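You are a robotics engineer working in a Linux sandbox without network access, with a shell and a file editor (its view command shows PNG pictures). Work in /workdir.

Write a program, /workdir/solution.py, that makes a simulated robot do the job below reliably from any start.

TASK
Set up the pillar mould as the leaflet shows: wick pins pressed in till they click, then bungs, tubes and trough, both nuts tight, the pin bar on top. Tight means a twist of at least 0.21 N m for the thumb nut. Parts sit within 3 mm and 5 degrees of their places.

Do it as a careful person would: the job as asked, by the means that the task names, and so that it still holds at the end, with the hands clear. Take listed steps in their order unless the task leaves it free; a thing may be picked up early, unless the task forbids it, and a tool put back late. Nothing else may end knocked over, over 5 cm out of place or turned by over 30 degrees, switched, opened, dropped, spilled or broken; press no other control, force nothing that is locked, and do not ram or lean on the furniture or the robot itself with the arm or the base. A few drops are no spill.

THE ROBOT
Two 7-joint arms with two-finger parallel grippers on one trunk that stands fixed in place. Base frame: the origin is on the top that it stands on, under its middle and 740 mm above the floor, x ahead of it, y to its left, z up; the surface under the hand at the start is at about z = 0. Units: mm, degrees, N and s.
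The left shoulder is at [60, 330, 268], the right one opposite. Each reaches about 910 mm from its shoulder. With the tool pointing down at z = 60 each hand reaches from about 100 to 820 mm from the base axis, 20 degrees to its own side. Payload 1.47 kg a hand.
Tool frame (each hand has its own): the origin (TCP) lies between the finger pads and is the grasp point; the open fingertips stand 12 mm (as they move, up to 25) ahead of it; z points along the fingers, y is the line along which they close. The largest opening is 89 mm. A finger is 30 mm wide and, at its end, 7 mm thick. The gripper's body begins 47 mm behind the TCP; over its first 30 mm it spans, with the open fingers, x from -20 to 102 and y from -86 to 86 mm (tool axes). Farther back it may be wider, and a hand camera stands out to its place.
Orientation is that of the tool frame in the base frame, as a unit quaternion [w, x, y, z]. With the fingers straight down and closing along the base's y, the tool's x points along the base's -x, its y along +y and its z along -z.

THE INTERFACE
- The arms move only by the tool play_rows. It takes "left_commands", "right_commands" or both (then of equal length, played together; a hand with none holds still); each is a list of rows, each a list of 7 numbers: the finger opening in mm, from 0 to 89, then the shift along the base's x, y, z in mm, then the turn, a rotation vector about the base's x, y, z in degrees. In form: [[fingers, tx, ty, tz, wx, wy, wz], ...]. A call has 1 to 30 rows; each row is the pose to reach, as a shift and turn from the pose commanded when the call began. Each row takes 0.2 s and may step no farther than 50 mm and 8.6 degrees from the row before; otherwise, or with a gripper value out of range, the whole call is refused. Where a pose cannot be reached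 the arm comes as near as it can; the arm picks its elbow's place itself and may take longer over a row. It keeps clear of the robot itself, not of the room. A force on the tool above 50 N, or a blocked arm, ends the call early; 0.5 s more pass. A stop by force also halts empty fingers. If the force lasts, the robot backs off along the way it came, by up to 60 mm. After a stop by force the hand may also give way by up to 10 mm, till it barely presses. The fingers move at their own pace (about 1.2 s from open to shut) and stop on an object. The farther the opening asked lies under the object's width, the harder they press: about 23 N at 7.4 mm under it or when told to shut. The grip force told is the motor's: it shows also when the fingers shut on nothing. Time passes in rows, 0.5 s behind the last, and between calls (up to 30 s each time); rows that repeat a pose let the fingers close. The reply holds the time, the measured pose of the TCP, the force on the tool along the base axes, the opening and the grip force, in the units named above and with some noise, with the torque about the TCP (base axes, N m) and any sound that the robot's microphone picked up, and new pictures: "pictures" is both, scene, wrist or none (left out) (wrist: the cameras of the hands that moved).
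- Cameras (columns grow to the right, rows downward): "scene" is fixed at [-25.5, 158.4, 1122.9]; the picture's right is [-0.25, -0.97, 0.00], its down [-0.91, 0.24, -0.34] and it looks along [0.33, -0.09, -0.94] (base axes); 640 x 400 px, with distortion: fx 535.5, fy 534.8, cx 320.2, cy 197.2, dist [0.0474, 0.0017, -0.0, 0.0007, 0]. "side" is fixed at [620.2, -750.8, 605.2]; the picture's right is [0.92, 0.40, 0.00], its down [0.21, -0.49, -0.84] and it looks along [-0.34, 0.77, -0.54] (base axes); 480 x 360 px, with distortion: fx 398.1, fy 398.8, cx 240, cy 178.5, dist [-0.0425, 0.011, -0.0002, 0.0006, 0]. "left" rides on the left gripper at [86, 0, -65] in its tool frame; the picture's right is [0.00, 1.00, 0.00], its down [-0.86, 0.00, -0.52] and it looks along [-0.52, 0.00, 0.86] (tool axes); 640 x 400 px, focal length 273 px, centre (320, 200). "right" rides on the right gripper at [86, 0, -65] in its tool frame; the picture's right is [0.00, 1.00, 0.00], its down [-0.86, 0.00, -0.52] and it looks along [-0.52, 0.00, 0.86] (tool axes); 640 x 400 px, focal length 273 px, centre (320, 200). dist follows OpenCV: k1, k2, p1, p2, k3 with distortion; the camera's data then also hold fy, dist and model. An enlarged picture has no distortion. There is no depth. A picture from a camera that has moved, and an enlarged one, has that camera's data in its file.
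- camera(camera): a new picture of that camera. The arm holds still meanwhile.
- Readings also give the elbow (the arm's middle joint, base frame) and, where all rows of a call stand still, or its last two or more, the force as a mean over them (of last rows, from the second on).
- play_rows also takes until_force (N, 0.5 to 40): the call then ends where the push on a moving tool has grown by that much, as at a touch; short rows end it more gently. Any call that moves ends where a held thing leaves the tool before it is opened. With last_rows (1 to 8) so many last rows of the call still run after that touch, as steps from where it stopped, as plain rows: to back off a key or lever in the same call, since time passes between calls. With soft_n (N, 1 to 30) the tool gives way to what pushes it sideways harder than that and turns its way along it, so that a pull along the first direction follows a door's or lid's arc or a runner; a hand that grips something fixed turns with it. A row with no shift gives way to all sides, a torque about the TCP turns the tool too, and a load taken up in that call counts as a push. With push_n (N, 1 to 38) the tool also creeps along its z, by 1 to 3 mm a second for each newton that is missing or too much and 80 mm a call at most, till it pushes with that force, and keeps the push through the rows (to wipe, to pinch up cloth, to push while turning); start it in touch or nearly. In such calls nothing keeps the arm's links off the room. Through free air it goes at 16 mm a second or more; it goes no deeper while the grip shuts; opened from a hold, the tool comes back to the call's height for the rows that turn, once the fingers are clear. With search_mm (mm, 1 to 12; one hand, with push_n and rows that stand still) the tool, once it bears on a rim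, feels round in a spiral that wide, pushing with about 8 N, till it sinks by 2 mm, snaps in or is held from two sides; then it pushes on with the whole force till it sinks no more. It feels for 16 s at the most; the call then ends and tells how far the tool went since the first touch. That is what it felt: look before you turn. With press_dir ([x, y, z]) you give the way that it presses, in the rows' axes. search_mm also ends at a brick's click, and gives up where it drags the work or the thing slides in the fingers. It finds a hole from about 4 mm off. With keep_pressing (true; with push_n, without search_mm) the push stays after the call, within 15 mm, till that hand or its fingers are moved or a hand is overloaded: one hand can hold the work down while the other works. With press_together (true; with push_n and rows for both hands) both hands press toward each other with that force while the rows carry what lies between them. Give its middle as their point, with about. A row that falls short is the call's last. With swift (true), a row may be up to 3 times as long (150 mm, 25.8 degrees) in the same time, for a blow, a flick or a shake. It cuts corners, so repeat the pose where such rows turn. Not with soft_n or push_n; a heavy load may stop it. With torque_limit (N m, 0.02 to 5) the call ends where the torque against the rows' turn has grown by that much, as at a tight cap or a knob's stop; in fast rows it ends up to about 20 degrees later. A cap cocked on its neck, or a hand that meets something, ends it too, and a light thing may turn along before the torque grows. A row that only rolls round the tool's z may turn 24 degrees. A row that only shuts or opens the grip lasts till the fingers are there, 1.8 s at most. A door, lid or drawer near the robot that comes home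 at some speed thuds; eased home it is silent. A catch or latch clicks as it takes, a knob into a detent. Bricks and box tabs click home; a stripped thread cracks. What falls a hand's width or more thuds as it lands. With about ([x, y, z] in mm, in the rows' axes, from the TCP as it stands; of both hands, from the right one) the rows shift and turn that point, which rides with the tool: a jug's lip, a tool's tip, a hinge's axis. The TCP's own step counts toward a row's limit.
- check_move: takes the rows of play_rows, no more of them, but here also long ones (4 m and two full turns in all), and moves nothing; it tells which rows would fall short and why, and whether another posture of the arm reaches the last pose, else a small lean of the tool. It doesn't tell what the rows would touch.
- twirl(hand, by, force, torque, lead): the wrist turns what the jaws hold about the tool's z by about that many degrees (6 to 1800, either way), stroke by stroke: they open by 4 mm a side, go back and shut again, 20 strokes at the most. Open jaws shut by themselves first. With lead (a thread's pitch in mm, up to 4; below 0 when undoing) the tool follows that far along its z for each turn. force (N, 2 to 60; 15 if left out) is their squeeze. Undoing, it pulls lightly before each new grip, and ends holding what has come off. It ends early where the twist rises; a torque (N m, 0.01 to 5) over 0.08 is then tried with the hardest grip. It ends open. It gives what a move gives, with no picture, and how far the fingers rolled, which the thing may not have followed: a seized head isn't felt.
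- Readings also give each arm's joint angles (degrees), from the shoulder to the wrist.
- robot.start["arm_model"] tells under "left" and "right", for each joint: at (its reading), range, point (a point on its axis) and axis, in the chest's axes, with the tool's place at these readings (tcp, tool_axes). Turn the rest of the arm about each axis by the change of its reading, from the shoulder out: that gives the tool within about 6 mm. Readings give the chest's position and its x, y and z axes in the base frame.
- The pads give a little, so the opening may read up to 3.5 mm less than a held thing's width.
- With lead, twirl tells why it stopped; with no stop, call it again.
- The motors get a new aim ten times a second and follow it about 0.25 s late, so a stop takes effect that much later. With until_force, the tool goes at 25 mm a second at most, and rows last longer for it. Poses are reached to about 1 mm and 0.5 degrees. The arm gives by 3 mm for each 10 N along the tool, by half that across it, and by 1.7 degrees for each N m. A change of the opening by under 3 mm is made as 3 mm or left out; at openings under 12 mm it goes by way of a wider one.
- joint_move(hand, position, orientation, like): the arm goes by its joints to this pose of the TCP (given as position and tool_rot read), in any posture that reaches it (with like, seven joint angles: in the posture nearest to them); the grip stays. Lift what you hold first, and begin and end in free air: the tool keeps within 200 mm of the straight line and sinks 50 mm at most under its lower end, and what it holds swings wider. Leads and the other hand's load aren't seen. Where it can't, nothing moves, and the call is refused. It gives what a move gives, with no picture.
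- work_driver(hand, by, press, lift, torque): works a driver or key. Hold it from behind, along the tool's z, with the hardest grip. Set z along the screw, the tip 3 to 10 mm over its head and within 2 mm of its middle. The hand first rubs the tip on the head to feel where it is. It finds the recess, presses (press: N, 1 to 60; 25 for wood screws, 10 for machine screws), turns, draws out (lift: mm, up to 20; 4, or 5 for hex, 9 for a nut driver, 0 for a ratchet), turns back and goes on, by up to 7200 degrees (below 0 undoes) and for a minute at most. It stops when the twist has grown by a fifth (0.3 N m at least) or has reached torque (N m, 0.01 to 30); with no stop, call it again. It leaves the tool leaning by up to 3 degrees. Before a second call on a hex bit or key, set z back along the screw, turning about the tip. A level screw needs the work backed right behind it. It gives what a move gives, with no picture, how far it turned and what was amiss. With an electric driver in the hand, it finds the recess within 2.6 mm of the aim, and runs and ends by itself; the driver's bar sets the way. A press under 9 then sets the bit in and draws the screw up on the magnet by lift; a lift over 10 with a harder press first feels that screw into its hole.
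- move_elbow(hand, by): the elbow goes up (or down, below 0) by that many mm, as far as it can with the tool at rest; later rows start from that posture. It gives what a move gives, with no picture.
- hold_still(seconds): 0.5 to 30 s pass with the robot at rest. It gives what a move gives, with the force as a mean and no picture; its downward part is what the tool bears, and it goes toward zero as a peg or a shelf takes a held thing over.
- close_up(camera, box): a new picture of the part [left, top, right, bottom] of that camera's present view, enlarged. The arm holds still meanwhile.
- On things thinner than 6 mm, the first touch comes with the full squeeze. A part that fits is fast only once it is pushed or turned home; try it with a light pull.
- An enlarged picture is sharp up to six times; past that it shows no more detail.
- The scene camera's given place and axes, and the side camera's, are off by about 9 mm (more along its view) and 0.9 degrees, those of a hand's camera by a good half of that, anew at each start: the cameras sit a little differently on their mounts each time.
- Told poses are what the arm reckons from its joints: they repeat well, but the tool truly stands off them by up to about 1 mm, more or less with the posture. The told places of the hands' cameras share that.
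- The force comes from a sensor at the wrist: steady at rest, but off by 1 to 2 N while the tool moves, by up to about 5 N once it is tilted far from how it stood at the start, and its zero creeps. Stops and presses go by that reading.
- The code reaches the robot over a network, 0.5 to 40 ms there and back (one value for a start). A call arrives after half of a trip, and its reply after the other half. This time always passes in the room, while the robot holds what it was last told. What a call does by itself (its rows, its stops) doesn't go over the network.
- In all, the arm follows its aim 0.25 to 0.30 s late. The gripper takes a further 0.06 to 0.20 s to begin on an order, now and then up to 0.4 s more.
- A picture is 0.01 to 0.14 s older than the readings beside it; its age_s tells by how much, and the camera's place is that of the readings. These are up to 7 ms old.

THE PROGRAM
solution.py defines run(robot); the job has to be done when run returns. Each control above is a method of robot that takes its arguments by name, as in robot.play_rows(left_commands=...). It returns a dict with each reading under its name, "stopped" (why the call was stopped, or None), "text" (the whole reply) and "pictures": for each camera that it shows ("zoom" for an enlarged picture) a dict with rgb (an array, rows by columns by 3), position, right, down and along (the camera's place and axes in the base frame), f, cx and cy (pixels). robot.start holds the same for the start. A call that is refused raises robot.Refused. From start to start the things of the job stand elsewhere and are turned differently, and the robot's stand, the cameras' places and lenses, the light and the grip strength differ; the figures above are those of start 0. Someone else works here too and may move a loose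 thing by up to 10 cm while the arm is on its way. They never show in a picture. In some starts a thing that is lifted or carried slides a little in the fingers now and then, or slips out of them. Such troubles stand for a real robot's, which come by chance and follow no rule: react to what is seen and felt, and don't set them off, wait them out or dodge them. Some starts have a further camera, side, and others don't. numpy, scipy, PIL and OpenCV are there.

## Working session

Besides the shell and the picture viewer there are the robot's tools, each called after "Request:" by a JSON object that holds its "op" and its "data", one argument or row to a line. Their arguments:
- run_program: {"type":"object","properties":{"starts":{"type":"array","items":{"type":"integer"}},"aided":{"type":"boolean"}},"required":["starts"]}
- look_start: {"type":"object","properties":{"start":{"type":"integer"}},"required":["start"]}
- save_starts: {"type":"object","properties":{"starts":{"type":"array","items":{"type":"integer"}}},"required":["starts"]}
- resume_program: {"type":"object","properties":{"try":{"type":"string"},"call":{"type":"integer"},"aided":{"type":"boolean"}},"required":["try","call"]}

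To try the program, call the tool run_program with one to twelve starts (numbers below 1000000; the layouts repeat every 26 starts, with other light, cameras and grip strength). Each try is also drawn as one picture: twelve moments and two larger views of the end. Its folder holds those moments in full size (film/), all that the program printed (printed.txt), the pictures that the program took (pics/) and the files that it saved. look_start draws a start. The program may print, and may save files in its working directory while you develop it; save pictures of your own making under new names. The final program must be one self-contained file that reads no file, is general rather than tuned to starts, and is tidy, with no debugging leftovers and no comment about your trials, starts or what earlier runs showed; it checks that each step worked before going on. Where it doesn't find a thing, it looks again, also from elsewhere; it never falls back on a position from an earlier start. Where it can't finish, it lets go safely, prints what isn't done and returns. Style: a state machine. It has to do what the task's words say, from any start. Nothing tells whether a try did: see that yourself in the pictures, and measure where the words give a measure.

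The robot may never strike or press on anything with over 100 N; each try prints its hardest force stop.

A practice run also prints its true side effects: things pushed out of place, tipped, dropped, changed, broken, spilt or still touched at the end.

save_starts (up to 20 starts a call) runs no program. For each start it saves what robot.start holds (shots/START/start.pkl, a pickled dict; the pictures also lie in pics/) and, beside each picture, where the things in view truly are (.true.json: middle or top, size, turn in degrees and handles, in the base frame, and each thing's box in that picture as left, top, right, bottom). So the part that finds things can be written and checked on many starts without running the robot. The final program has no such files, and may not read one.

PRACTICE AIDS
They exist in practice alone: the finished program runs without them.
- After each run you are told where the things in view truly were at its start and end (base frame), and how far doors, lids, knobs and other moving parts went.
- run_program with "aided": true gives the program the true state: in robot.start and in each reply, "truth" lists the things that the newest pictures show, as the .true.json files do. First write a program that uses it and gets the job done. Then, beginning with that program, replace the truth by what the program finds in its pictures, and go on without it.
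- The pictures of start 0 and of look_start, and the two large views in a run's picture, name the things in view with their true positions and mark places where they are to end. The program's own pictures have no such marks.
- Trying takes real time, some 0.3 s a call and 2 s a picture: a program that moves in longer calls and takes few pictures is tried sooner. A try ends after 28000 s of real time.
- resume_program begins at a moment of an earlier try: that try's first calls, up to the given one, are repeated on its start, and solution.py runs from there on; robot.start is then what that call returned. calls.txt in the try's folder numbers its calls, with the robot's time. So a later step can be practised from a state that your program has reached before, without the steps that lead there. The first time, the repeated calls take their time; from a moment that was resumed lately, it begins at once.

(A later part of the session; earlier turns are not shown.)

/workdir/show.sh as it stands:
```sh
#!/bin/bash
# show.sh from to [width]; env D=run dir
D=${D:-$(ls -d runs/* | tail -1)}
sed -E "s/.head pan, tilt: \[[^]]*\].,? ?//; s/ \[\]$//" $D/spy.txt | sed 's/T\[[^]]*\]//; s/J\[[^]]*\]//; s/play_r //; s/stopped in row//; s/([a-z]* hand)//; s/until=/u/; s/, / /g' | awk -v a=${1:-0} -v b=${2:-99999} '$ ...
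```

```bash
cd /workdir && D=runs/041_start64 ./show.sh 0 359 150 | grep -v -E '#.*search|hold_s|locate|joint_|# >' | cut -c1-140 | awk '!/285\.[0-9]\]|284\.[0-9]\]|u4.0 .* 13[78]\.[0-9]\]/' | head -120
```

```text
   # PLAN pin -100.0 left (293.2 224.6 8 28.2) lean 8 yaw 28 2 room 10.0 spot (153.3 44.0 18 2.5) real 6 Rescue end 10
1 l t508.3 [389.1 520.3 380.4] F[-0.4 -0.6 0.4]  g17.7 
5 l u4.0 t519.2 [361.1 260.9 135.8] F[-0.4 -0.6 0.9]  g17.7 
6 l u4.0 t522.9 [360.9 260.3 56.3] F[-0.4 -0.3 0.6]  g17.7 
7 l u3 t526.3 [361.0 260.6 29.6] F[-0.3 -0.5 0.6]  g17.7 
8 l t527.8 [361.9 260.5 31.7] F[-0.7 -0.7 6.2]  g0.0 
9 l t529.6 [361.7 260.6 31.9] F[-0.3 -0.7 0.5]  g17.9 
   # PLAN pin -100.0 left (361.3 113.8 23 99.7) lean 0 yaw 100 142 room 4.9 spot (482.2 -120.3 18 142.5) real 100 Rescue end 8
33 l u4.0 t590.8 [343.9 215.5 135.6] F[-0.6 -0.7 0.5]  g17.9 
34 l u4.0 t594.7 [343.6 216.1 51.7] F[-0.8 -0.5 0.5]  g17.9 
35 l u3 t598.5 [344.1 215.8 25.2] F[-0.8 -0.4 1.0]  g17.9  [' 14 : TOUCH']
36 l t600.0 [344.1 215.8 25.1] F[-0.8 -0.7 0.6]  g3.9 
37 l t601.4 [343.9 215.9 55.7] F[-0.7 -0.5 0.2]  g3.9 
42 l u4.0 t616.0 [401.1 -57.4 136.2] F[-0.8 -0.6 0.4]  g3.9 
43 l u4.0 t619.6 [401.1 -57.4 61.5] F[-0.5 -0.4 0.2]  g3.9 
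44 l u2.5 t623.1 [401.1 -57.9 36.0] F[-1.1 -0.2 0.8]  g3.9  [' 14 : TOUCH']
45 l t624.5 [401.1 -57.9 36.0] F[-0.8 -0.5 0.3]  g23.9 
46 l t626.6 [400.6 -58.2 75.8] F[-0.6 -0.3 0.2]  g23.9 
   # PLAN pin -100.0 right (379.1 -36.7 18 -38.5) lean 0 yaw -38 2 room 10.0 spot (153.3 44.0 18 2.5) real 226 Rescue end 0
72 r u4.0 t693.9 [431.1 -78.5 135.4] F[0.1 0.1 -0.5]  g17.9 
73 r u4.0 t697.2 [431.1 -78.3 65.9] F[-0.1 0.0 -0.7]  g17.9 
74 r u3 t700.8 [431.9 -78.2 41.2] F[-0.4 -0.1 -0.2]  g17.9  [' 14 : TOUCH']
75 r t702.3 [433.4 -77.0 44.8] F[0.5 -0.4 2.2]  g0.0 
76 r t703.6 [433.2 -77.5 43.3] F[0.9 1.2 3.3]  g17.9 
   # PLAN pin -100.0 right (384.6 -31.7 18 -38.8) lean 0 yaw 141 182 room 10.0 spot (153.3 44.0 18 2.5) real 320 Rescue end 0
100 r u4.0 t771.3 [436.4 -73.8 135.3] F[-0.2 0.3 -0.5]  g17.9 
101 r u4.0 t774.7 [436.6 -74.2 65.6] F[-0.1 0.0 -0.7]  g17.9 
102 r u3 t778.2 [437.1 -73.8 41.4] F[-0.3 0.1 -0.1]  g17.9  [' 14 : TOUCH']
103 r t779.5 [438.6 -72.6 45.2] F[-0.4 -0.1 1.3]  g0.0 
104 r t780.9 [436.8 -73.7 41.2] F[-0.1 0.3 -0.4]  g17.9 
   # PLAN pin -100.0 right (386.2 -29.9 35 -35.2) lean 8 yaw 145 322 room 10.0 spot (476.9 -159.9 18 142.5) real 401 Rescue end -6
129 r u4.0 t851.0 [413.5 -49.5 69.1] F[-0.3 -0.1 -0.4]  g17.9 
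130 r u3 t854.4 [413.7 -49.0 42.8] F[0.1 0.4 0.8]  g17.9 
131 r t855.9 [413.3 -49.1 42.6] F[0.0 0.1 -0.4]  g3.9 
132 r t857.0 [413.5 -49.0 72.6] F[-0.1 -0.1 -1.0]  g3.9 
138 r u4.0 t874.7 [452.6 -141.1 60.0] F[-0.1 0.0 -0.8]  g3.7 
139 r u2.5 t878.2 [453.0 -141.1 34.7] F[-0.3 0.0 0.1]  g3.7  [' 14 : TOUCH']
140 r t879.6 [453.0 -141.1 34.7] F[-0.1 0.1 -0.7]  g23.9 
141 r t880.9 [452.2 -141.5 75.0] F[-0.2 0.0 -0.6]  g23.9 
   # PLAN pin -100.0 right (477.5 -158.5 18 142.8) lean -55 yaw 143 180 room 5.0 spot None real 514 Rescue end 35
165 r u4.0 t940.9 [386.2 -89.4 136.5] F[-0.2 0.2 -0.7]  g17.9 
166 r u4.0 t944.6 [386.2 -89.5 57.1] F[-0.4 0.2 -0.6]  g17.9 
167 r u3 t948.0 [386.1 -89.1 31.1] F[-0.2 -0.1 -0.6]  g17.9 
168 r t949.5 [386.1 -89.1 31.0] F[-0.2 0.0 -0.6]  g3.9 
169 r t950.6 [386.2 -89.9 61.1] F[-0.3 -0.1 -0.6]  g3.9 
173 r u4.0 t960.5 [336.5 -7.8 189.6] F[-0.2 0.1 -0.9]  g3.9 
   # marks 174 r5.3 -50:0.3,-0.1 0:0.4,-0.1 50:0.5,-0.1 100:0.7,-0.2
175 r t961.4 [336.6 -7.8 189.9] F[-0.2 0.3 -0.8]  g3.9 
176 r u4.0 t963.9 [336.9 -8.3 142.4] F[-0.2 0.1 -1.0]  g3.9 
177 r u3 t966.6 [337.2 -8.0 127.2] F[-0.4 0.3 0.1]  g3.9  [' 10 : TOUCH']
178 r push_=7 press=[0 0 -1] t967.9 [337.3 -7.9 127.1] F[-1.5 0.0 6.6]  g3.9 
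179 r push_=12 press=[0 0 -1] t969.3 [337.5 -7.5 127.2] F[-1.3 0.1 10.8]  g3.9 
180 r push_=15 press=[0 0 -1] t970.6 [336.7 -7.9 126.1] F[-3.7 -0.3 15.4]  g3.9  ['heard: snap']
181 r t972.4 [336.5 -7.9 126.0] F[-0.2 0.1 -0.5]  g23.9 
182 r t973.7 [336.0 -10.3 182.8] F[-0.4 0.2 -0.6]  g23.9 
   # PLAN pin -100.0 left (298.8 176.8 2 77.8) lean 15 yaw 258 198 room 2.2 spot (183.3 327.8 30 17.5) real 569 Rescue end 15
184 l t976.5 [371.3 547.9 380.2] F[-0.5 -0.6 0.4]  g17.9 
190 l u4.0 t990.9 [322.4 285.4 136.1] F[-1.0 -0.9 0.3]  g17.9 
191 l u4.0 t994.9 [321.6 285.6 52.6] F[-1.0 -0.9 0.5]  g17.9 
192 l u3 t998.3 [322.9 285.7 28.2] F[-1.0 -0.5 1.0]  g17.9  [' 14 : TOUCH']
193 l t1000.5 [324.0 285.6 30.8] F[-1.1 -1.2 2.2]  g0.0  [' 2 : the held thing left the tool; the commanded pose is now the measured one']
194 l t1001.8 [324.0 285.7 30.8] F[-0.9 -0.9 0.8]  g17.9 
195 l t1003.9 [323.9 285.7 287.1] F[-0.9 -1.2 0.3]  g17.9 
   # PLAN pin -100.0 left (295.0 221.7 8 29.1) lean 0 yaw 29 182 room 10.0 spot (285.6 107.9 18 182.5) real 651 Rescue end 2
219 l u4.0 t1064.7 [353.6 254.2 53.5] F[-0.9 -0.7 0.6]  g17.9 
220 l u3 t1068.1 [353.4 253.7 26.6] F[-0.9 -0.8 0.5]  g17.9 
221 l t1069.6 [354.6 253.4 30.2] F[-1.9 -0.9 8.7]  g0.0 
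222 l t1071.4 [354.4 253.4 30.4] F[-0.9 -0.7 0.3]  g17.9 
   # PLAN pin -100.0 left (309.3 172.2 2 78.7) lean -15 yaw 79 152 room 5.3 spot (280.6 15.8 18 152.5) real 727 Rescue end -15
246 l u4.0 t1126.7 [331.4 280.8 136.9] F[-1.2 -0.9 0.1]  g17.9 
247 l u4.0 t1130.7 [330.8 281.1 52.8] F[-1.2 -1.0 0.0]  g17.9 
248 l u3 t1134.1 [331.1 281.2 28.3] F[-1.3 -0.8 0.5]  g17.9  [' 14 : TOUCH']
249 l t1136.0 [332.3 281.2 31.0] F[-1.5 -1.1 1.7]  g0.0  [' 2 : the held thing left the tool; the commanded pose is now the measured one']
250 l t1137.3 [332.3 281.2 30.9] F[-1.0 -0.8 -0.1]  g17.9 
251 l t1139.2 [332.0 281.3 286.8] F[-0.7 -0.9 0.0]  g17.9 
   # PLAN pin -100.0 right (308.4 222.7 7 29.5) lean 0 yaw 30 182 room 10.0 spot (285.6 107.9 18 182.5) real 815 Rescue end 2
270 r t1188.6 [190.2 -687.2 380.1] F[-0.4 0.1 -0.5]  g17.9 
277 r u4.0 t1204.4 [367.6 255.2 136.6] F[-0.6 0.5 -0.6]  g17.9 
278 r u4.0 t1208.3 [366.3 256.6 53.3] F[-0.3 0.3 -0.2]  g17.9 
279 r u3 t1211.7 [366.3 256.1 26.6] F[-0.3 0.3 -0.7]  g17.9 
280 r t1213.2 [366.6 256.7 28.1] F[-0.1 0.4 1.8]  g0.0 
281 r t1214.6 [366.3 256.2 26.6] F[-0.3 0.1 -0.5]  g17.9 
   # PLAN pin -100.0 left (305.4 182.1 2 73.5) lean 0 yaw 74 182 room 10.0 spot (285.6 107.9 18 182.5) real 922 Rescue end 0
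309 l u4.0 t1289.3 [338.4 295.0 49.3] F[-1.0 -0.5 -0.2]  g17.9 
310 l u3 t1292.8 [339.4 294.8 25.2] F[-1.0 -0.6 0.0]  g17.9  [' 14 : TOUCH']
311 l t1295.0 [340.6 294.9 28.0] F[-0.9 -0.6 1.2]  g0.0  [' 2 : the held thing left the tool; the commanded pose is now the measured one']
312 l t1296.3 [340.5 294.9 27.9] F[-0.8 -0.6 -0.1]  g17.9 
313 l t1298.4 [340.0 295.4 288.0] F[-1.1 -0.7 -0.2]  g17.9 
   # PLAN pin -100.0 left (321.0 219.6 2 34.2) lean 0 yaw 34 182 room 10.0 spot (285.6 107.9 18 182.5) real 1010 Rescue end 0
337 l u4.0 t1358.0 [376.3 257.3 49.6] F[-1.1 -0.6 0.1]  g17.9 
338 l u3 t1361.5 [376.9 257.4 25.2] F[-0.9 -0.7 0.5]  g17.9  [' 14 : TOUCH']
339 l t1363.7 [377.6 257.4 28.0] F[-1.4 -0.6 2.1]  g0.0  [' 2 : the held thing left the tool; the commanded pose is now the measured one']
340 l t1365.5 [377.6 257.3 27.5] F[-1.3 -0.7 0.2]  g17.9 
341 l t1367.4 [377.6 257.6 286.8] F[-0.6 -0.8 0.1]  g17.9 
   # NOTE left [('pin' array([333. 245.   2.])) ('tube' array([277. -87.  32.])) ('tube' array([ 362. -180.   30.])) ('pin' array([385. 252.
   # END real 1103
```

```bash
cd /workdir && ls && wc -l src/*.py && cat build.sh mkexp.sh mkmulti.sh mkfull.sh brief.sh show.sh ed.py; nproc
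```

```text
base.py
brief.sh
build.sh
dbg.py
dbg2.py
dev.py
dv.py
ed.py
exp.py
fallen.pkl
kin.py
last_exp.txt
lib.py
m.png
messy.pkl
messy_by_clock.pkl
mkexp.sh
mkfull.sh
mkmulti.sh
mont.py
mounts.pkl
o1.txt
o2.txt
pics
pinposes.pkl
q1.png
q13.png
runs
shots
show.sh
solution.py
src
src_v1
src_v2
start0
t1.py
t10.py
t11.py
t12.py
t13.py
t14.py
t15.py
t16.py
t17.py
t18.py
t19.py
t2.py
t20.py
t21.py
t22.py
t23.py
t24.py
t25.py
t26.py
t27.py
t28.py
t29.py
t3.py
t30.py
t31.py
t32.py
t33.py
t34.py
t35.py
t36.py
t37.py
t4.py
t5.py
t6.py
t7.py
t8.py
t9.py
truth.py
until.txt
vis0.py
vv.py
   206 src/a_geometry.py
   152 src/b_view.py
   111 src/c_find.py
   170 src/c_pose.py
   176 src/d_arm.py
   345 src/e_room.py
   170 src/e_upright.py
   614 src/f_job.py
  1944 total
#!/bin/bash
# build.sh [snapshot.pkl]  -> solution.py with the debugging harness;  build.sh final -> clean
cd /workdir; cat src/[a-z]_*.py > solution.py
[ "$1" = final ] && exit
cat dbg2.py >> solution.py
python3 -c "import sys; print('RESUME =', repr(open(sys.argv[1],'rb').read()) if len(sys.argv)>1 else None)" $1 >> solution.py
#!/bin/bash
# mkexp.sh snapshot.pkl < body : an experiment on top of the program; body defines exp(job)
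./build.sh $1; cat until.txt >> solution.py; tee last_exp.txt >> solution.py; cat >> solution.py <<'F'
def run(robot):
    job=Job(Spy(robot)); restore(job,_p.loads(RESUME)); exp(job)
F
#!/bin/bash
# mkmulti.sh snapshots.pkl < body : like mkexp, with the snapshot chosen by the clock
./build.sh $1; cat until.txt >> solution.py; tee last_exp.txt >> solution.py; cat >> solution.py <<'F'
def run(robot):
    S=_p.loads(RESUME); job=Job(Spy(robot)); restore(job,S[min(S,key=lambda c:abs(c-robot.start['clock']))]); exp(job); log('END real %.0f'%(_t.time()-job.robot.t0))
F
#!/bin/bash
# mkfull.sh < body : an experiment from the start; body defines exp(job)
./build.sh; cat until.txt >> solution.py; tee last_exp.txt >> solution.py; cat >> solution.py <<'F'
def run(robot):
    job=Job(Spy(robot)); exp(job); log('END real %.0f'%(_t.time()-job.robot.t0))
F
#!/bin/bash
# brief.sh run : one line per plan
for D in "$@"; do echo "== $D"; python3 - $D <<'F'
import sys,re,glob
D=glob.glob('runs/'+sys.argv[1])[0]; out=[]; cur=''; n=0
for l in open(D+'/spy.txt'):
    m=re.match(r'(\d+) (\w+)',l)
    if m:
        n=m.group(1); z=re.search(r't[\d.]+ \[[^,]*, [^,]*, ([^\]]*)\]',l)
        if 'TOUCH' in l: cur+=f' T{z.group(1)}'
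        if 'left the tool' in l: pass
        if 'push_=' in l: cur+=' p' if not cur.endswith('p') else 'p'
        if 'twirl' in l: cur+=f' w{float(z.group(1)):.0f}'+('!' if 'rose to' in l else '')
        h=re.search(r'heard: ([^\']*)',l)
        if h: cur+=' '+h.group(1).upper()+'@'+n
        for k,t in (('REFUSED','REFUSED'),('out of reach','SHORT'),('fall short','chk-short'),('passed its limit','OVERLOAD'),('was blocked','BLOCKED'),('left the','LEFT')):
            if k in l: cur+=f' {t}@{n}'
    elif '# PLAN' in l:
        out.append(cur); p=l.split(); cur=f"{n}: {p[2]} {float(p[3]):.0f} {p[4][0]} ({float(p[5][1:]):.0f} {float(p[6]):.0f})"+(f" lean{float(p[10]):.0f}" if float(p[10]) else '')+(' RELAY' if p[17]!='None' else '')
    elif '# marks' in l and 'NONE' in l: cur+=f' nomark@{l.split()[2]}'
    elif '# search' in l and 'NONE' in l: cur+=f' no-{l.split()[2]}@{l.split()[3]}'
    elif '# slid' in l and 'None' not in l:
        v=[float(x) for x in re.findall(r'-?\d+\.\d*(?:e-?\d+)?',l)]
        if max(map(abs,v[:2]))>0.6 or abs(v[-1])>0.3: cur+=' slid(%.1f,%.1f,%.1f)@%s'%(v[0],v[1],v[-1],n)
    elif '# >' in l and re.search(r'(approach|grasp|check\w*|carry|lift) -> (choose|look_again|recover|\w*lost\w*)',l): cur+=' ['+l.split('> ',1)[1].strip().replace(' ','')+']'
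    elif '# NOTE' in l: cur+=' {'+l.split('NOTE')[1].strip()+'}'
    elif '# END' in l: cur+=' '+l.strip()[2:]
out.append(cur); print('\n'.join(o for o in out if o))
F
done
#!/bin/bash
# show.sh from to [width]; env D=run dir
D=${D:-$(ls -d runs/* | tail -1)}
sed -E "s/.head pan, tilt: \[[^]]*\].,? ?//; s/ \[\]$//" $D/spy.txt | sed 's/T\[[^]]*\]//; s/J\[[^]]*\]//; s/play_r //; s/stopped in row//; s/([a-z]* hand)//; s/until=/u/; s/, / /g' | awk -v a=${1:-0} -v b=${2:-99999} '$1!="#"{n=$1} n>=a && n<=b' | grep -v -E '^[0-9]+ (close_|camera|check_) [lr]$' | cut -c1-${3:-150}
def sub(f,a,b,n=1):
    s=open(f).read(); assert a in s,(f,a); open(f,'w').write(s.replace(a,b) if n==0 else s.replace(a,b,n))
def cut(f,a,b,new):
    s=open(f).read(); i=s.index(a); j=s.index(b,i) if b else len(s); open(f,'w').write(s[:i]+new+s[j:])
A,B,C,D,E,J=['/workdir/src/'+x for x in ('a_geometry.py','b_view.py','c_find.py','d_arm.py','e_room.py','f_job.py')]
2
```

```bash
cd /workdir && cat src/a_geometry.py src/b_view.py
```

```text
"""Sets up the pillar mould: pins, bungs, tubes, trough, nuts and pin bar, in that order.

Both hand cameras are calibrated on the mould's sockets, the table is surveyed, and a state
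machine then fetches each part, fits it and checks it. Lengths are in mm, angles in degrees.
"""
import re
from collections import Counter
from copy import copy
from dataclasses import dataclass, replace
from functools import partial
from itertools import chain, combinations, islice, product

import cv2
import numpy as np
from scipy.ndimage import gaussian_filter, maximum_filter
from scipy.optimize import least_squares
from scipy.spatial.transform import Rotation

UP = np.array([0.0, 0.0, 1.0])
TOOL_DOWN = np.diag([-1.0, 1.0, -1.0])
CAMERA_AT = np.array([86.0, 0.0, -65.0])
CAMERA_AXES = np.array([[0.0, 1.0, 0.0], [-0.8561, 0.0, -0.5168], [-0.5168, 0.0, 0.8561]])
PICTURE, FOCAL = np.array([640, 400]), 273.0
COLUMNS = np.array([[60.0, 330.0, 0.0], [60.0, -330.0, 0.0]])
CARRY_HEIGHT = 285.0
BACK_WALL, WALL_GAP = 725.0, 22.0    # the wall ahead, and the gap between the table's left edge and the wall there


# ---------------------------------------------------------------- geometry

def turn(vector):
    return Rotation.from_rotvec(vector, degrees=True).as_matrix()


def turn_of(matrix):
    return Rotation.from_matrix(matrix).as_rotvec(degrees=True)


def heading(degrees):
    angle = np.radians(degrees)
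    return np.stack([np.cos(angle), np.sin(angle), np.zeros_like(angle)], -1)


def bearing(vector):
    return float(np.degrees(np.arctan2(vector[1], vector[0])))


def wrap(degrees, period=360.0):
    return (degrees + period / 2) % period - period / 2


def at(point, z):
    return np.array([point[0], point[1], z], float)


def apart(a, b):
    return float(np.hypot(a[0] - b[0], a[1] - b[1]))


def unit(vectors):
    return vectors / (np.linalg.norm(vectors, axis=-1, keepdims=True) + 1e-9)


def attitude(yaw, lean=0.0):
    """Fingers down, the camera looking toward yaw; a lean tips the fingers that way too."""
    return turn([0, 0, yaw]) @ turn([0, -lean, 0]) @ TOOL_DOWN


def yaw_of(tool):
    return bearing(tool[:, 1]) - 90


def finger_reach(gap):
    """How far the fingertips stand ahead of the TCP."""
    return float(np.interp(gap, [0, 12, 26, 40, 60, 75, 89], [24.4, 25.3, 25.1, 24.0, 20.9, 17.0, 12.0]))


@dataclass(eq=False)
class Pose:
    """Where something stands: the middle of its foot, and the direction of its length."""
    centre: np.ndarray
    yaw: float = 0.0

    def point(self, along=0.0, z=0.0, across=0.0):
        return self.centre + along * heading(self.yaw) + across * heading(self.yaw + 90) + z * UP


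# ---------------------------------------------------------------- the parts

def bright(colours):
    return colours[..., 0].copy()


def dark(colours):
    return -colours[..., 0]


def warm(colours):
    return (colours[..., 0] - colours[..., 2]) / (colours.sum(-1) + 30)


def ruddy(colours):
    return (colours[..., 0] - colours[..., 1]) / (colours.sum(-1) + 30)


@dataclass(frozen=True)
class Marks:
    """A row of level circles by which a thing is measured; shade falls outward across their rims."""
    places: tuple
    z: float
    radius: float
    shade: object


@dataclass(frozen=True, eq=False)
class Kind:
    """A thing's size and marks, how it is gripped and where it goes on the mould."""
    name: str
    length: float
    width: float
    height: float
    marks: Marks = None
    tip: float = 0.0        # the fingertips' height over its foot
    opening: float = 0.0    # of the fingers, before the grip
    gap: float = 0.0        # what the fingers read when they hold it
    slots: tuple = ()       # its places along the base
    above: float = 0.0      # the height of its foot just before it meets the mould
    seat: float = 0.0       # the height of its foot when it is home

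    @property
    def long(self):
        return self.length > self.width


SOCKETS, STUDS, MIDDLE = (-100.0, -50.0, 0.0, 50.0, 100.0), (-160.0, 160.0), (0.0,)
BASE = Kind("base", 360, 90, 12, Marks(SOCKETS, 22, 5.3, bright))
POST, SOCKET = Kind("post", 15, 15, 126), Kind("socket", 11, 11, 22)
LEAFLET = Kind("leaflet", 425, 24, 0)
BLOCK = Kind("block", 200, 39, 28, Marks((-80.0, -40.0, 0.0, 40.0, 80.0), 28, 2.7, dark))
PIN = Kind("pin", 4, 4, 135, None, 77.3, 24, 4, SOCKETS, 28, 12.5)
BUNG = Kind("bung", 34, 34, 20, Marks(MIDDLE, 20, 2.25, dark), 8.8, 42, 21, SOCKETS, 152, 12)
TUBE = Kind("tube", 32, 32, 90, Marks(MIDDLE, 90, 14, dark), 67.3, 48, 31, SOCKETS, 156, 16)
TROUGH = Kind("trough", 350, 52, 16, Marks(SOCKETS, 3.8, 11.6, warm), 3.6, 61, 52, MIDDLE, 155, 106)
NUT = Kind("nut", 30, 30, 24, Marks(MIDDLE, 24, 3.7, dark), 12.2, 46, 29, STUDS, 132, 111)
BAR = Kind("bar", 260, 18, 16, Marks(SOCKETS, 16, 3.4, dark), 4.5, 27, 18, MIDDLE, 154, 122)
ORDER = (PIN, BUNG, TUBE, TROUGH, NUT, BAR)
LYING_TUBE = Kind("lying tube", 90, 22, 24)
PIN_FOOT = 6.0
RIMS = {PIN: ((0, 2), (135, 2)), BUNG: ((0, 17), (4, 17), (20, 10.5)), TUBE: ((0, 16), (90, 16)),
        NUT: ((0, 8.2), (12, 14.8), (24, 14.8))}    # the height and radius of the circles that span each round part
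FLANGES = Marks(SOCKETS, 16, 17, ruddy)


@dataclass(eq=False)
class Thing(Pose):
    kind: Kind = None

    def middle(self):
        return self.point(z=self.kind.height / 2)

    def outline_distance(self, points):
        """How far these points lie outside its footprint."""
        offset = np.asarray(points, float)[..., :2] - self.centre[:2]
        if not self.kind.long:
            return np.linalg.norm(offset, axis=-1) - self.kind.width / 2
        beyond = np.abs(offset @ heading(self.yaw + np.array([0, 90]))[:, :2].T) - [self.kind.length / 2, self.kind.width / 2]
        return np.linalg.norm(np.maximum(beyond, 0), axis=-1) + np.minimum(beyond.max(-1), 0)

    def surface(self):
        """Points on its top and down its sides."""
        length, width, height = self.kind.length, self.kind.width, self.kind.height
        if self.kind.long:
            grid = np.meshgrid(*(np.linspace(-size / 2, size / 2, int(size / 9) + 2) for size in (length, width)))
            return self.point(grid[0].reshape(-1, 1), height, grid[1].reshape(-1, 1))
        ring = width / 2 * heading(np.linspace(0, 360, int(width / 2.5) + 4, endpoint=False))
        return np.vstack([self.point(z=z) + ring for z in np.arange(height, 5, -20)] + [self.point(z=height)])


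@dataclass(eq=False)
class Fallen(Thing):
    """A round part that does not stand upright; its axis runs from its foot to its top."""
    axis: np.ndarray = None
    sure: bool = False      # whether a pin's point has been told from its foot

    def point(self, along=0.0, z=0.0, across=0.0):
        return self.centre + z * self.axis

    def tilt(self):
        return float(np.degrees(np.arccos(np.clip(self.axis[2], -1, 1))))

    def end_for_end(self):
        return Fallen(self.point(z=self.kind.height), self.yaw + 180, self.kind, -self.axis, self.sure)

    def outline_distance(self, points):
        offset, run = (np.asarray(points, float) - self.centre)[..., :2], self.kind.height * self.axis[:2]
        share = np.clip(offset @ run / (run @ run + 1e-6), 0, 1)
        return np.linalg.norm(offset - share[..., None] * run, axis=-1) - self.kind.width / 2

    def surface(self):
        side = heading(self.yaw + 90)
        ring = heading(np.arange(0, 360, 30.0))[:, :2] @ np.array([side, np.cross(self.axis, side)])
        heights, radii = np.array(RIMS[self.kind]).T
        return np.vstack([self.point(z=z) + np.interp(z, heights, radii) * ring
                          for z in np.linspace(0, self.kind.height, int(self.kind.height / 6) + 2)])


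# ---------------------------------------------------------------- pictures

class View:
    """A hand camera's picture, placed in the base frame by way of the camera's mount."""

    def __init__(self, picture, tcp, gap, mount):
        self.rgb, self.gap = picture["rgb"].astype(np.float32), gap
        self.f, self.centre = picture["f"], np.array([picture["cx"], picture["cy"]])
        told = np.array([picture["right"], picture["down"], picture["along"]]).T @ CAMERA_AXES
        self.tool, self.tcp = Rotation.from_matrix(told).as_matrix(), np.array(tcp, float)
        self.wood = wood_tint(self.rgb)
        self.set_mount(mount)

    def set_mount(self, mount):
        self.place = self.tcp + self.tool @ (CAMERA_AT + mount[:3])
        self.axes = turn(mount[3:]) @ CAMERA_AXES @ self.tool.T

    def project(self, points):
        seen = (np.asarray(points, float) - self.place) @ self.axes.T
        return self.centre + self.f * seen[..., :2] / np.maximum(seen[..., 2:], 1e-3)

    def shows(self, points, margin=0.0):
        pixels = self.project(points)
        return ((pixels > margin) & (pixels < np.array(self.rgb.shape[1::-1]) - margin)).all(-1)

    def behind_fingers(self, points):
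        """Whether the hand's own fingers hide these points."""
        eye = (self.place - self.tcp) @ self.tool
        sight = (points - self.place) @ self.tool
        hidden = np.zeros(sight.shape[:-1], bool)
        for face in (-16.0, 0.0, 16.0):
            share = (face - eye[0]) / np.minimum(sight[..., 0], -1e-6)
            side = np.abs(eye[1] + share * sight[..., 1]) - self.gap / 2
            back = finger_reach(self.gap) + 2 - eye[2] - share * sight[..., 2]
            hidden |= (share < 1) & (back > 0) & (side > -2) & (side < 10 + 0.6 * back)
        return hidden

    def grain(self, point):
        """The size of a pixel at this point."""
        return float((point - self.place) @ self.axes[2] / self.f)

    def at_height(self, point, z):
        """Where the line of sight to this point passes the height z."""
        return self.place + (point - self.place) * (z - self.place[2]) / (point[2] - self.place[2])

    def sample(self, points, layer=None):
        pixels = (self.project(points) - 0.5).astype(np.float32)
        return cv2.remap(self.rgb if layer is None else layer, pixels[..., 0], pixels[..., 1], cv2.INTER_LINEAR, borderMode=cv2.BORDER_REPLICATE)

    def plan(self, centre, half, step, yaw=0.0):
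        """The picture laid flat on the level square round centre: its colours and their places."""
        along, across = (np.arange(-h, h + step / 2, step) for h in np.broadcast_to(half, 2))
        places = centre + along[:, None, None] * heading(yaw) + across[None, :, None] * heading(yaw + 90)
        return self.sample(places), places


def ring_map(plan, radius):
    """From -1 to 1: how steadily the plan darkens outward on a circle of this radius (in cells)."""
    smooth = cv2.GaussianBlur(plan, (0, 0), 0.8)
    down, right = cv2.Sobel(smooth, cv2.CV_32F, 0, 1), cv2.Sobel(smooth, cv2.CV_32F, 1, 0)
    size = np.hypot(down, right)
    size += np.percentile(size, 80) + 1e-6
    rows, columns = np.mgrid[-int(radius + 3):int(radius + 4), -int(radius + 3):int(radius + 4)]
    rows, columns = rows - rows.mean(), columns - columns.mean()
    distance = np.hypot(rows, columns) + 1e-9
    weight = np.exp(-0.5 * ((distance - radius) / 0.8) ** 2)
    weight /= weight.sum() * distance
    return -(cv2.filter2D(down / size, -1, weight * rows) + cv2.filter2D(right / size, -1, weight * columns))


def best_place(score, places):
    cell = np.unravel_index(score.argmax(), score.shape)
    return places[cell].copy(), float(score[cell])


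def fit_circle(view, shade, centre, radius, reach):
    """Fits a level circle to the edge where shade(colours) falls outward.

    Gives its centre, its radius and the share of its rim that was found.
    """
    centre, spokes = np.array(centre, float), heading(np.arange(0, 360, 4.0))
    pixel = max(view.grain(centre), 0.1)
    slope, index = np.c_[spokes[:, :2], np.ones(len(spokes))], np.arange(len(spokes))
    for width in (max(reach, 2.5 * pixel), max(reach / 2, 2.5 * pixel), 2.5 * pixel):
        steps = np.arange(-width - 2 * pixel, width + 2 * pixel, pixel / 2)
        profile = shade(view.sample(centre + spokes[:, None] * (radius + steps)[None, :, None]))
        fall = cv2.GaussianBlur(-np.gradient(profile, axis=1), (9, 1), 1.5)
        peak = fall[:, 3:-3].argmax(1) + 3
        before, top, after = (fall[index, peak + k] for k in (-1, 0, 1))
        edge = steps[peak] + np.clip((before - after) / np.minimum(2 * (before - 2 * top + after), -1e-9), -1, 1) * pixel / 2
        weight = np.ones(len(edge))
        for _ in range(10):
            change = np.linalg.lstsq(slope * weight[:, None], edge * weight, rcond=None)[0]
            miss = edge - slope @ change
            weight = (1 + (miss / max(0.3 * pixel, np.median(np.abs(miss)))) ** 2) ** -0.75
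        centre[:2] += change[:2]
        radius += change[2]
    return centre, radius, float(np.mean((np.abs(miss) < max(0.8 * pixel, 0.02 * radius, 0.25)) & (top > 0)))


def find_marks(view, pose, marks, slack):
    """The marks that this picture shows within slack of their places, as pairs of place and centre."""
    step = marks.radius / 10
    shown = [along for along in marks.places
             if view.shows(pose.point(along, marks.z), 20) and not view.behind_fingers(pose.point(along, marks.z))]
    maps = []
    for along in shown:
        colours, places = view.plan(pose.point(along, marks.z), slack + 1.5 * marks.radius, step)
        inside = np.linalg.norm(places - pose.point(along, marks.z), axis=-1) < slack
        maps.append((ring_map(marks.shade(colours), 10) * inside, places))
    if not maps:
        return []
    play = 2 * int(2.5 / step) + 1
    together = sum(maximum_filter(score, play) for score, _ in maps)
    near = maximum_filter(together >= together.max() - 1e-6, play)
    found = []
    for along, (score, places) in zip(shown, maps):
        centre, strength = best_place(score * near, places)
        if strength > 0.33 and view.shows(centre, 5 + marks.radius / view.grain(centre)):
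            centre, radius, share = fit_circle(view, marks.shade, centre, marks.radius, 0.15 * marks.radius)
            if share > 0.55 and abs(radius - marks.radius) < 0.4 + 0.08 * marks.radius:
                found.append((along, centre))
    return found


def measure(view, pose, marks, slack):
    """The pose that the marks in this picture give, or None where it shows none."""
    found = find_marks(view, pose, marks, slack)
    if not found:
        return None
    alongs, centres = (np.array(part) for part in zip(*found))
    yaw = pose.yaw
    if np.ptp(alongs) >= 80:
        yaw += wrap(bearing((alongs - alongs.mean()) @ centres) - yaw)
    return Pose(at(np.median(centres - alongs[:, None] * heading(yaw), axis=0), pose.centre[2]), yaw)


def adjust(sightings, base, mount):
    """The camera's mount and the base's pose that fit the pixels of the sockets best, and the misfit."""
    def misses(x):
        pose, out = Pose(at(x[6:8], 0), x[8]), []
        for view, pixels in sightings:
            view.set_mount(x[:6])
            for along, pixel in pixels:
                point = pose.point(along, BASE.marks.z)
                out.append((view.project(point) - pixel) * view.grain(point))
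        return np.r_[np.ravel(out), x[:3] / 100, x[3:6] / 5]

    fit = least_squares(misses, np.r_[mount, base.centre[:2], base.yaw], loss="soft_l1", f_scale=0.3)
    return fit.x[:6], Pose(at(fit.x[6:8], 0), fit.x[8]), float(np.percentile(np.abs(misses(fit.x)[:-6]), 80))
```

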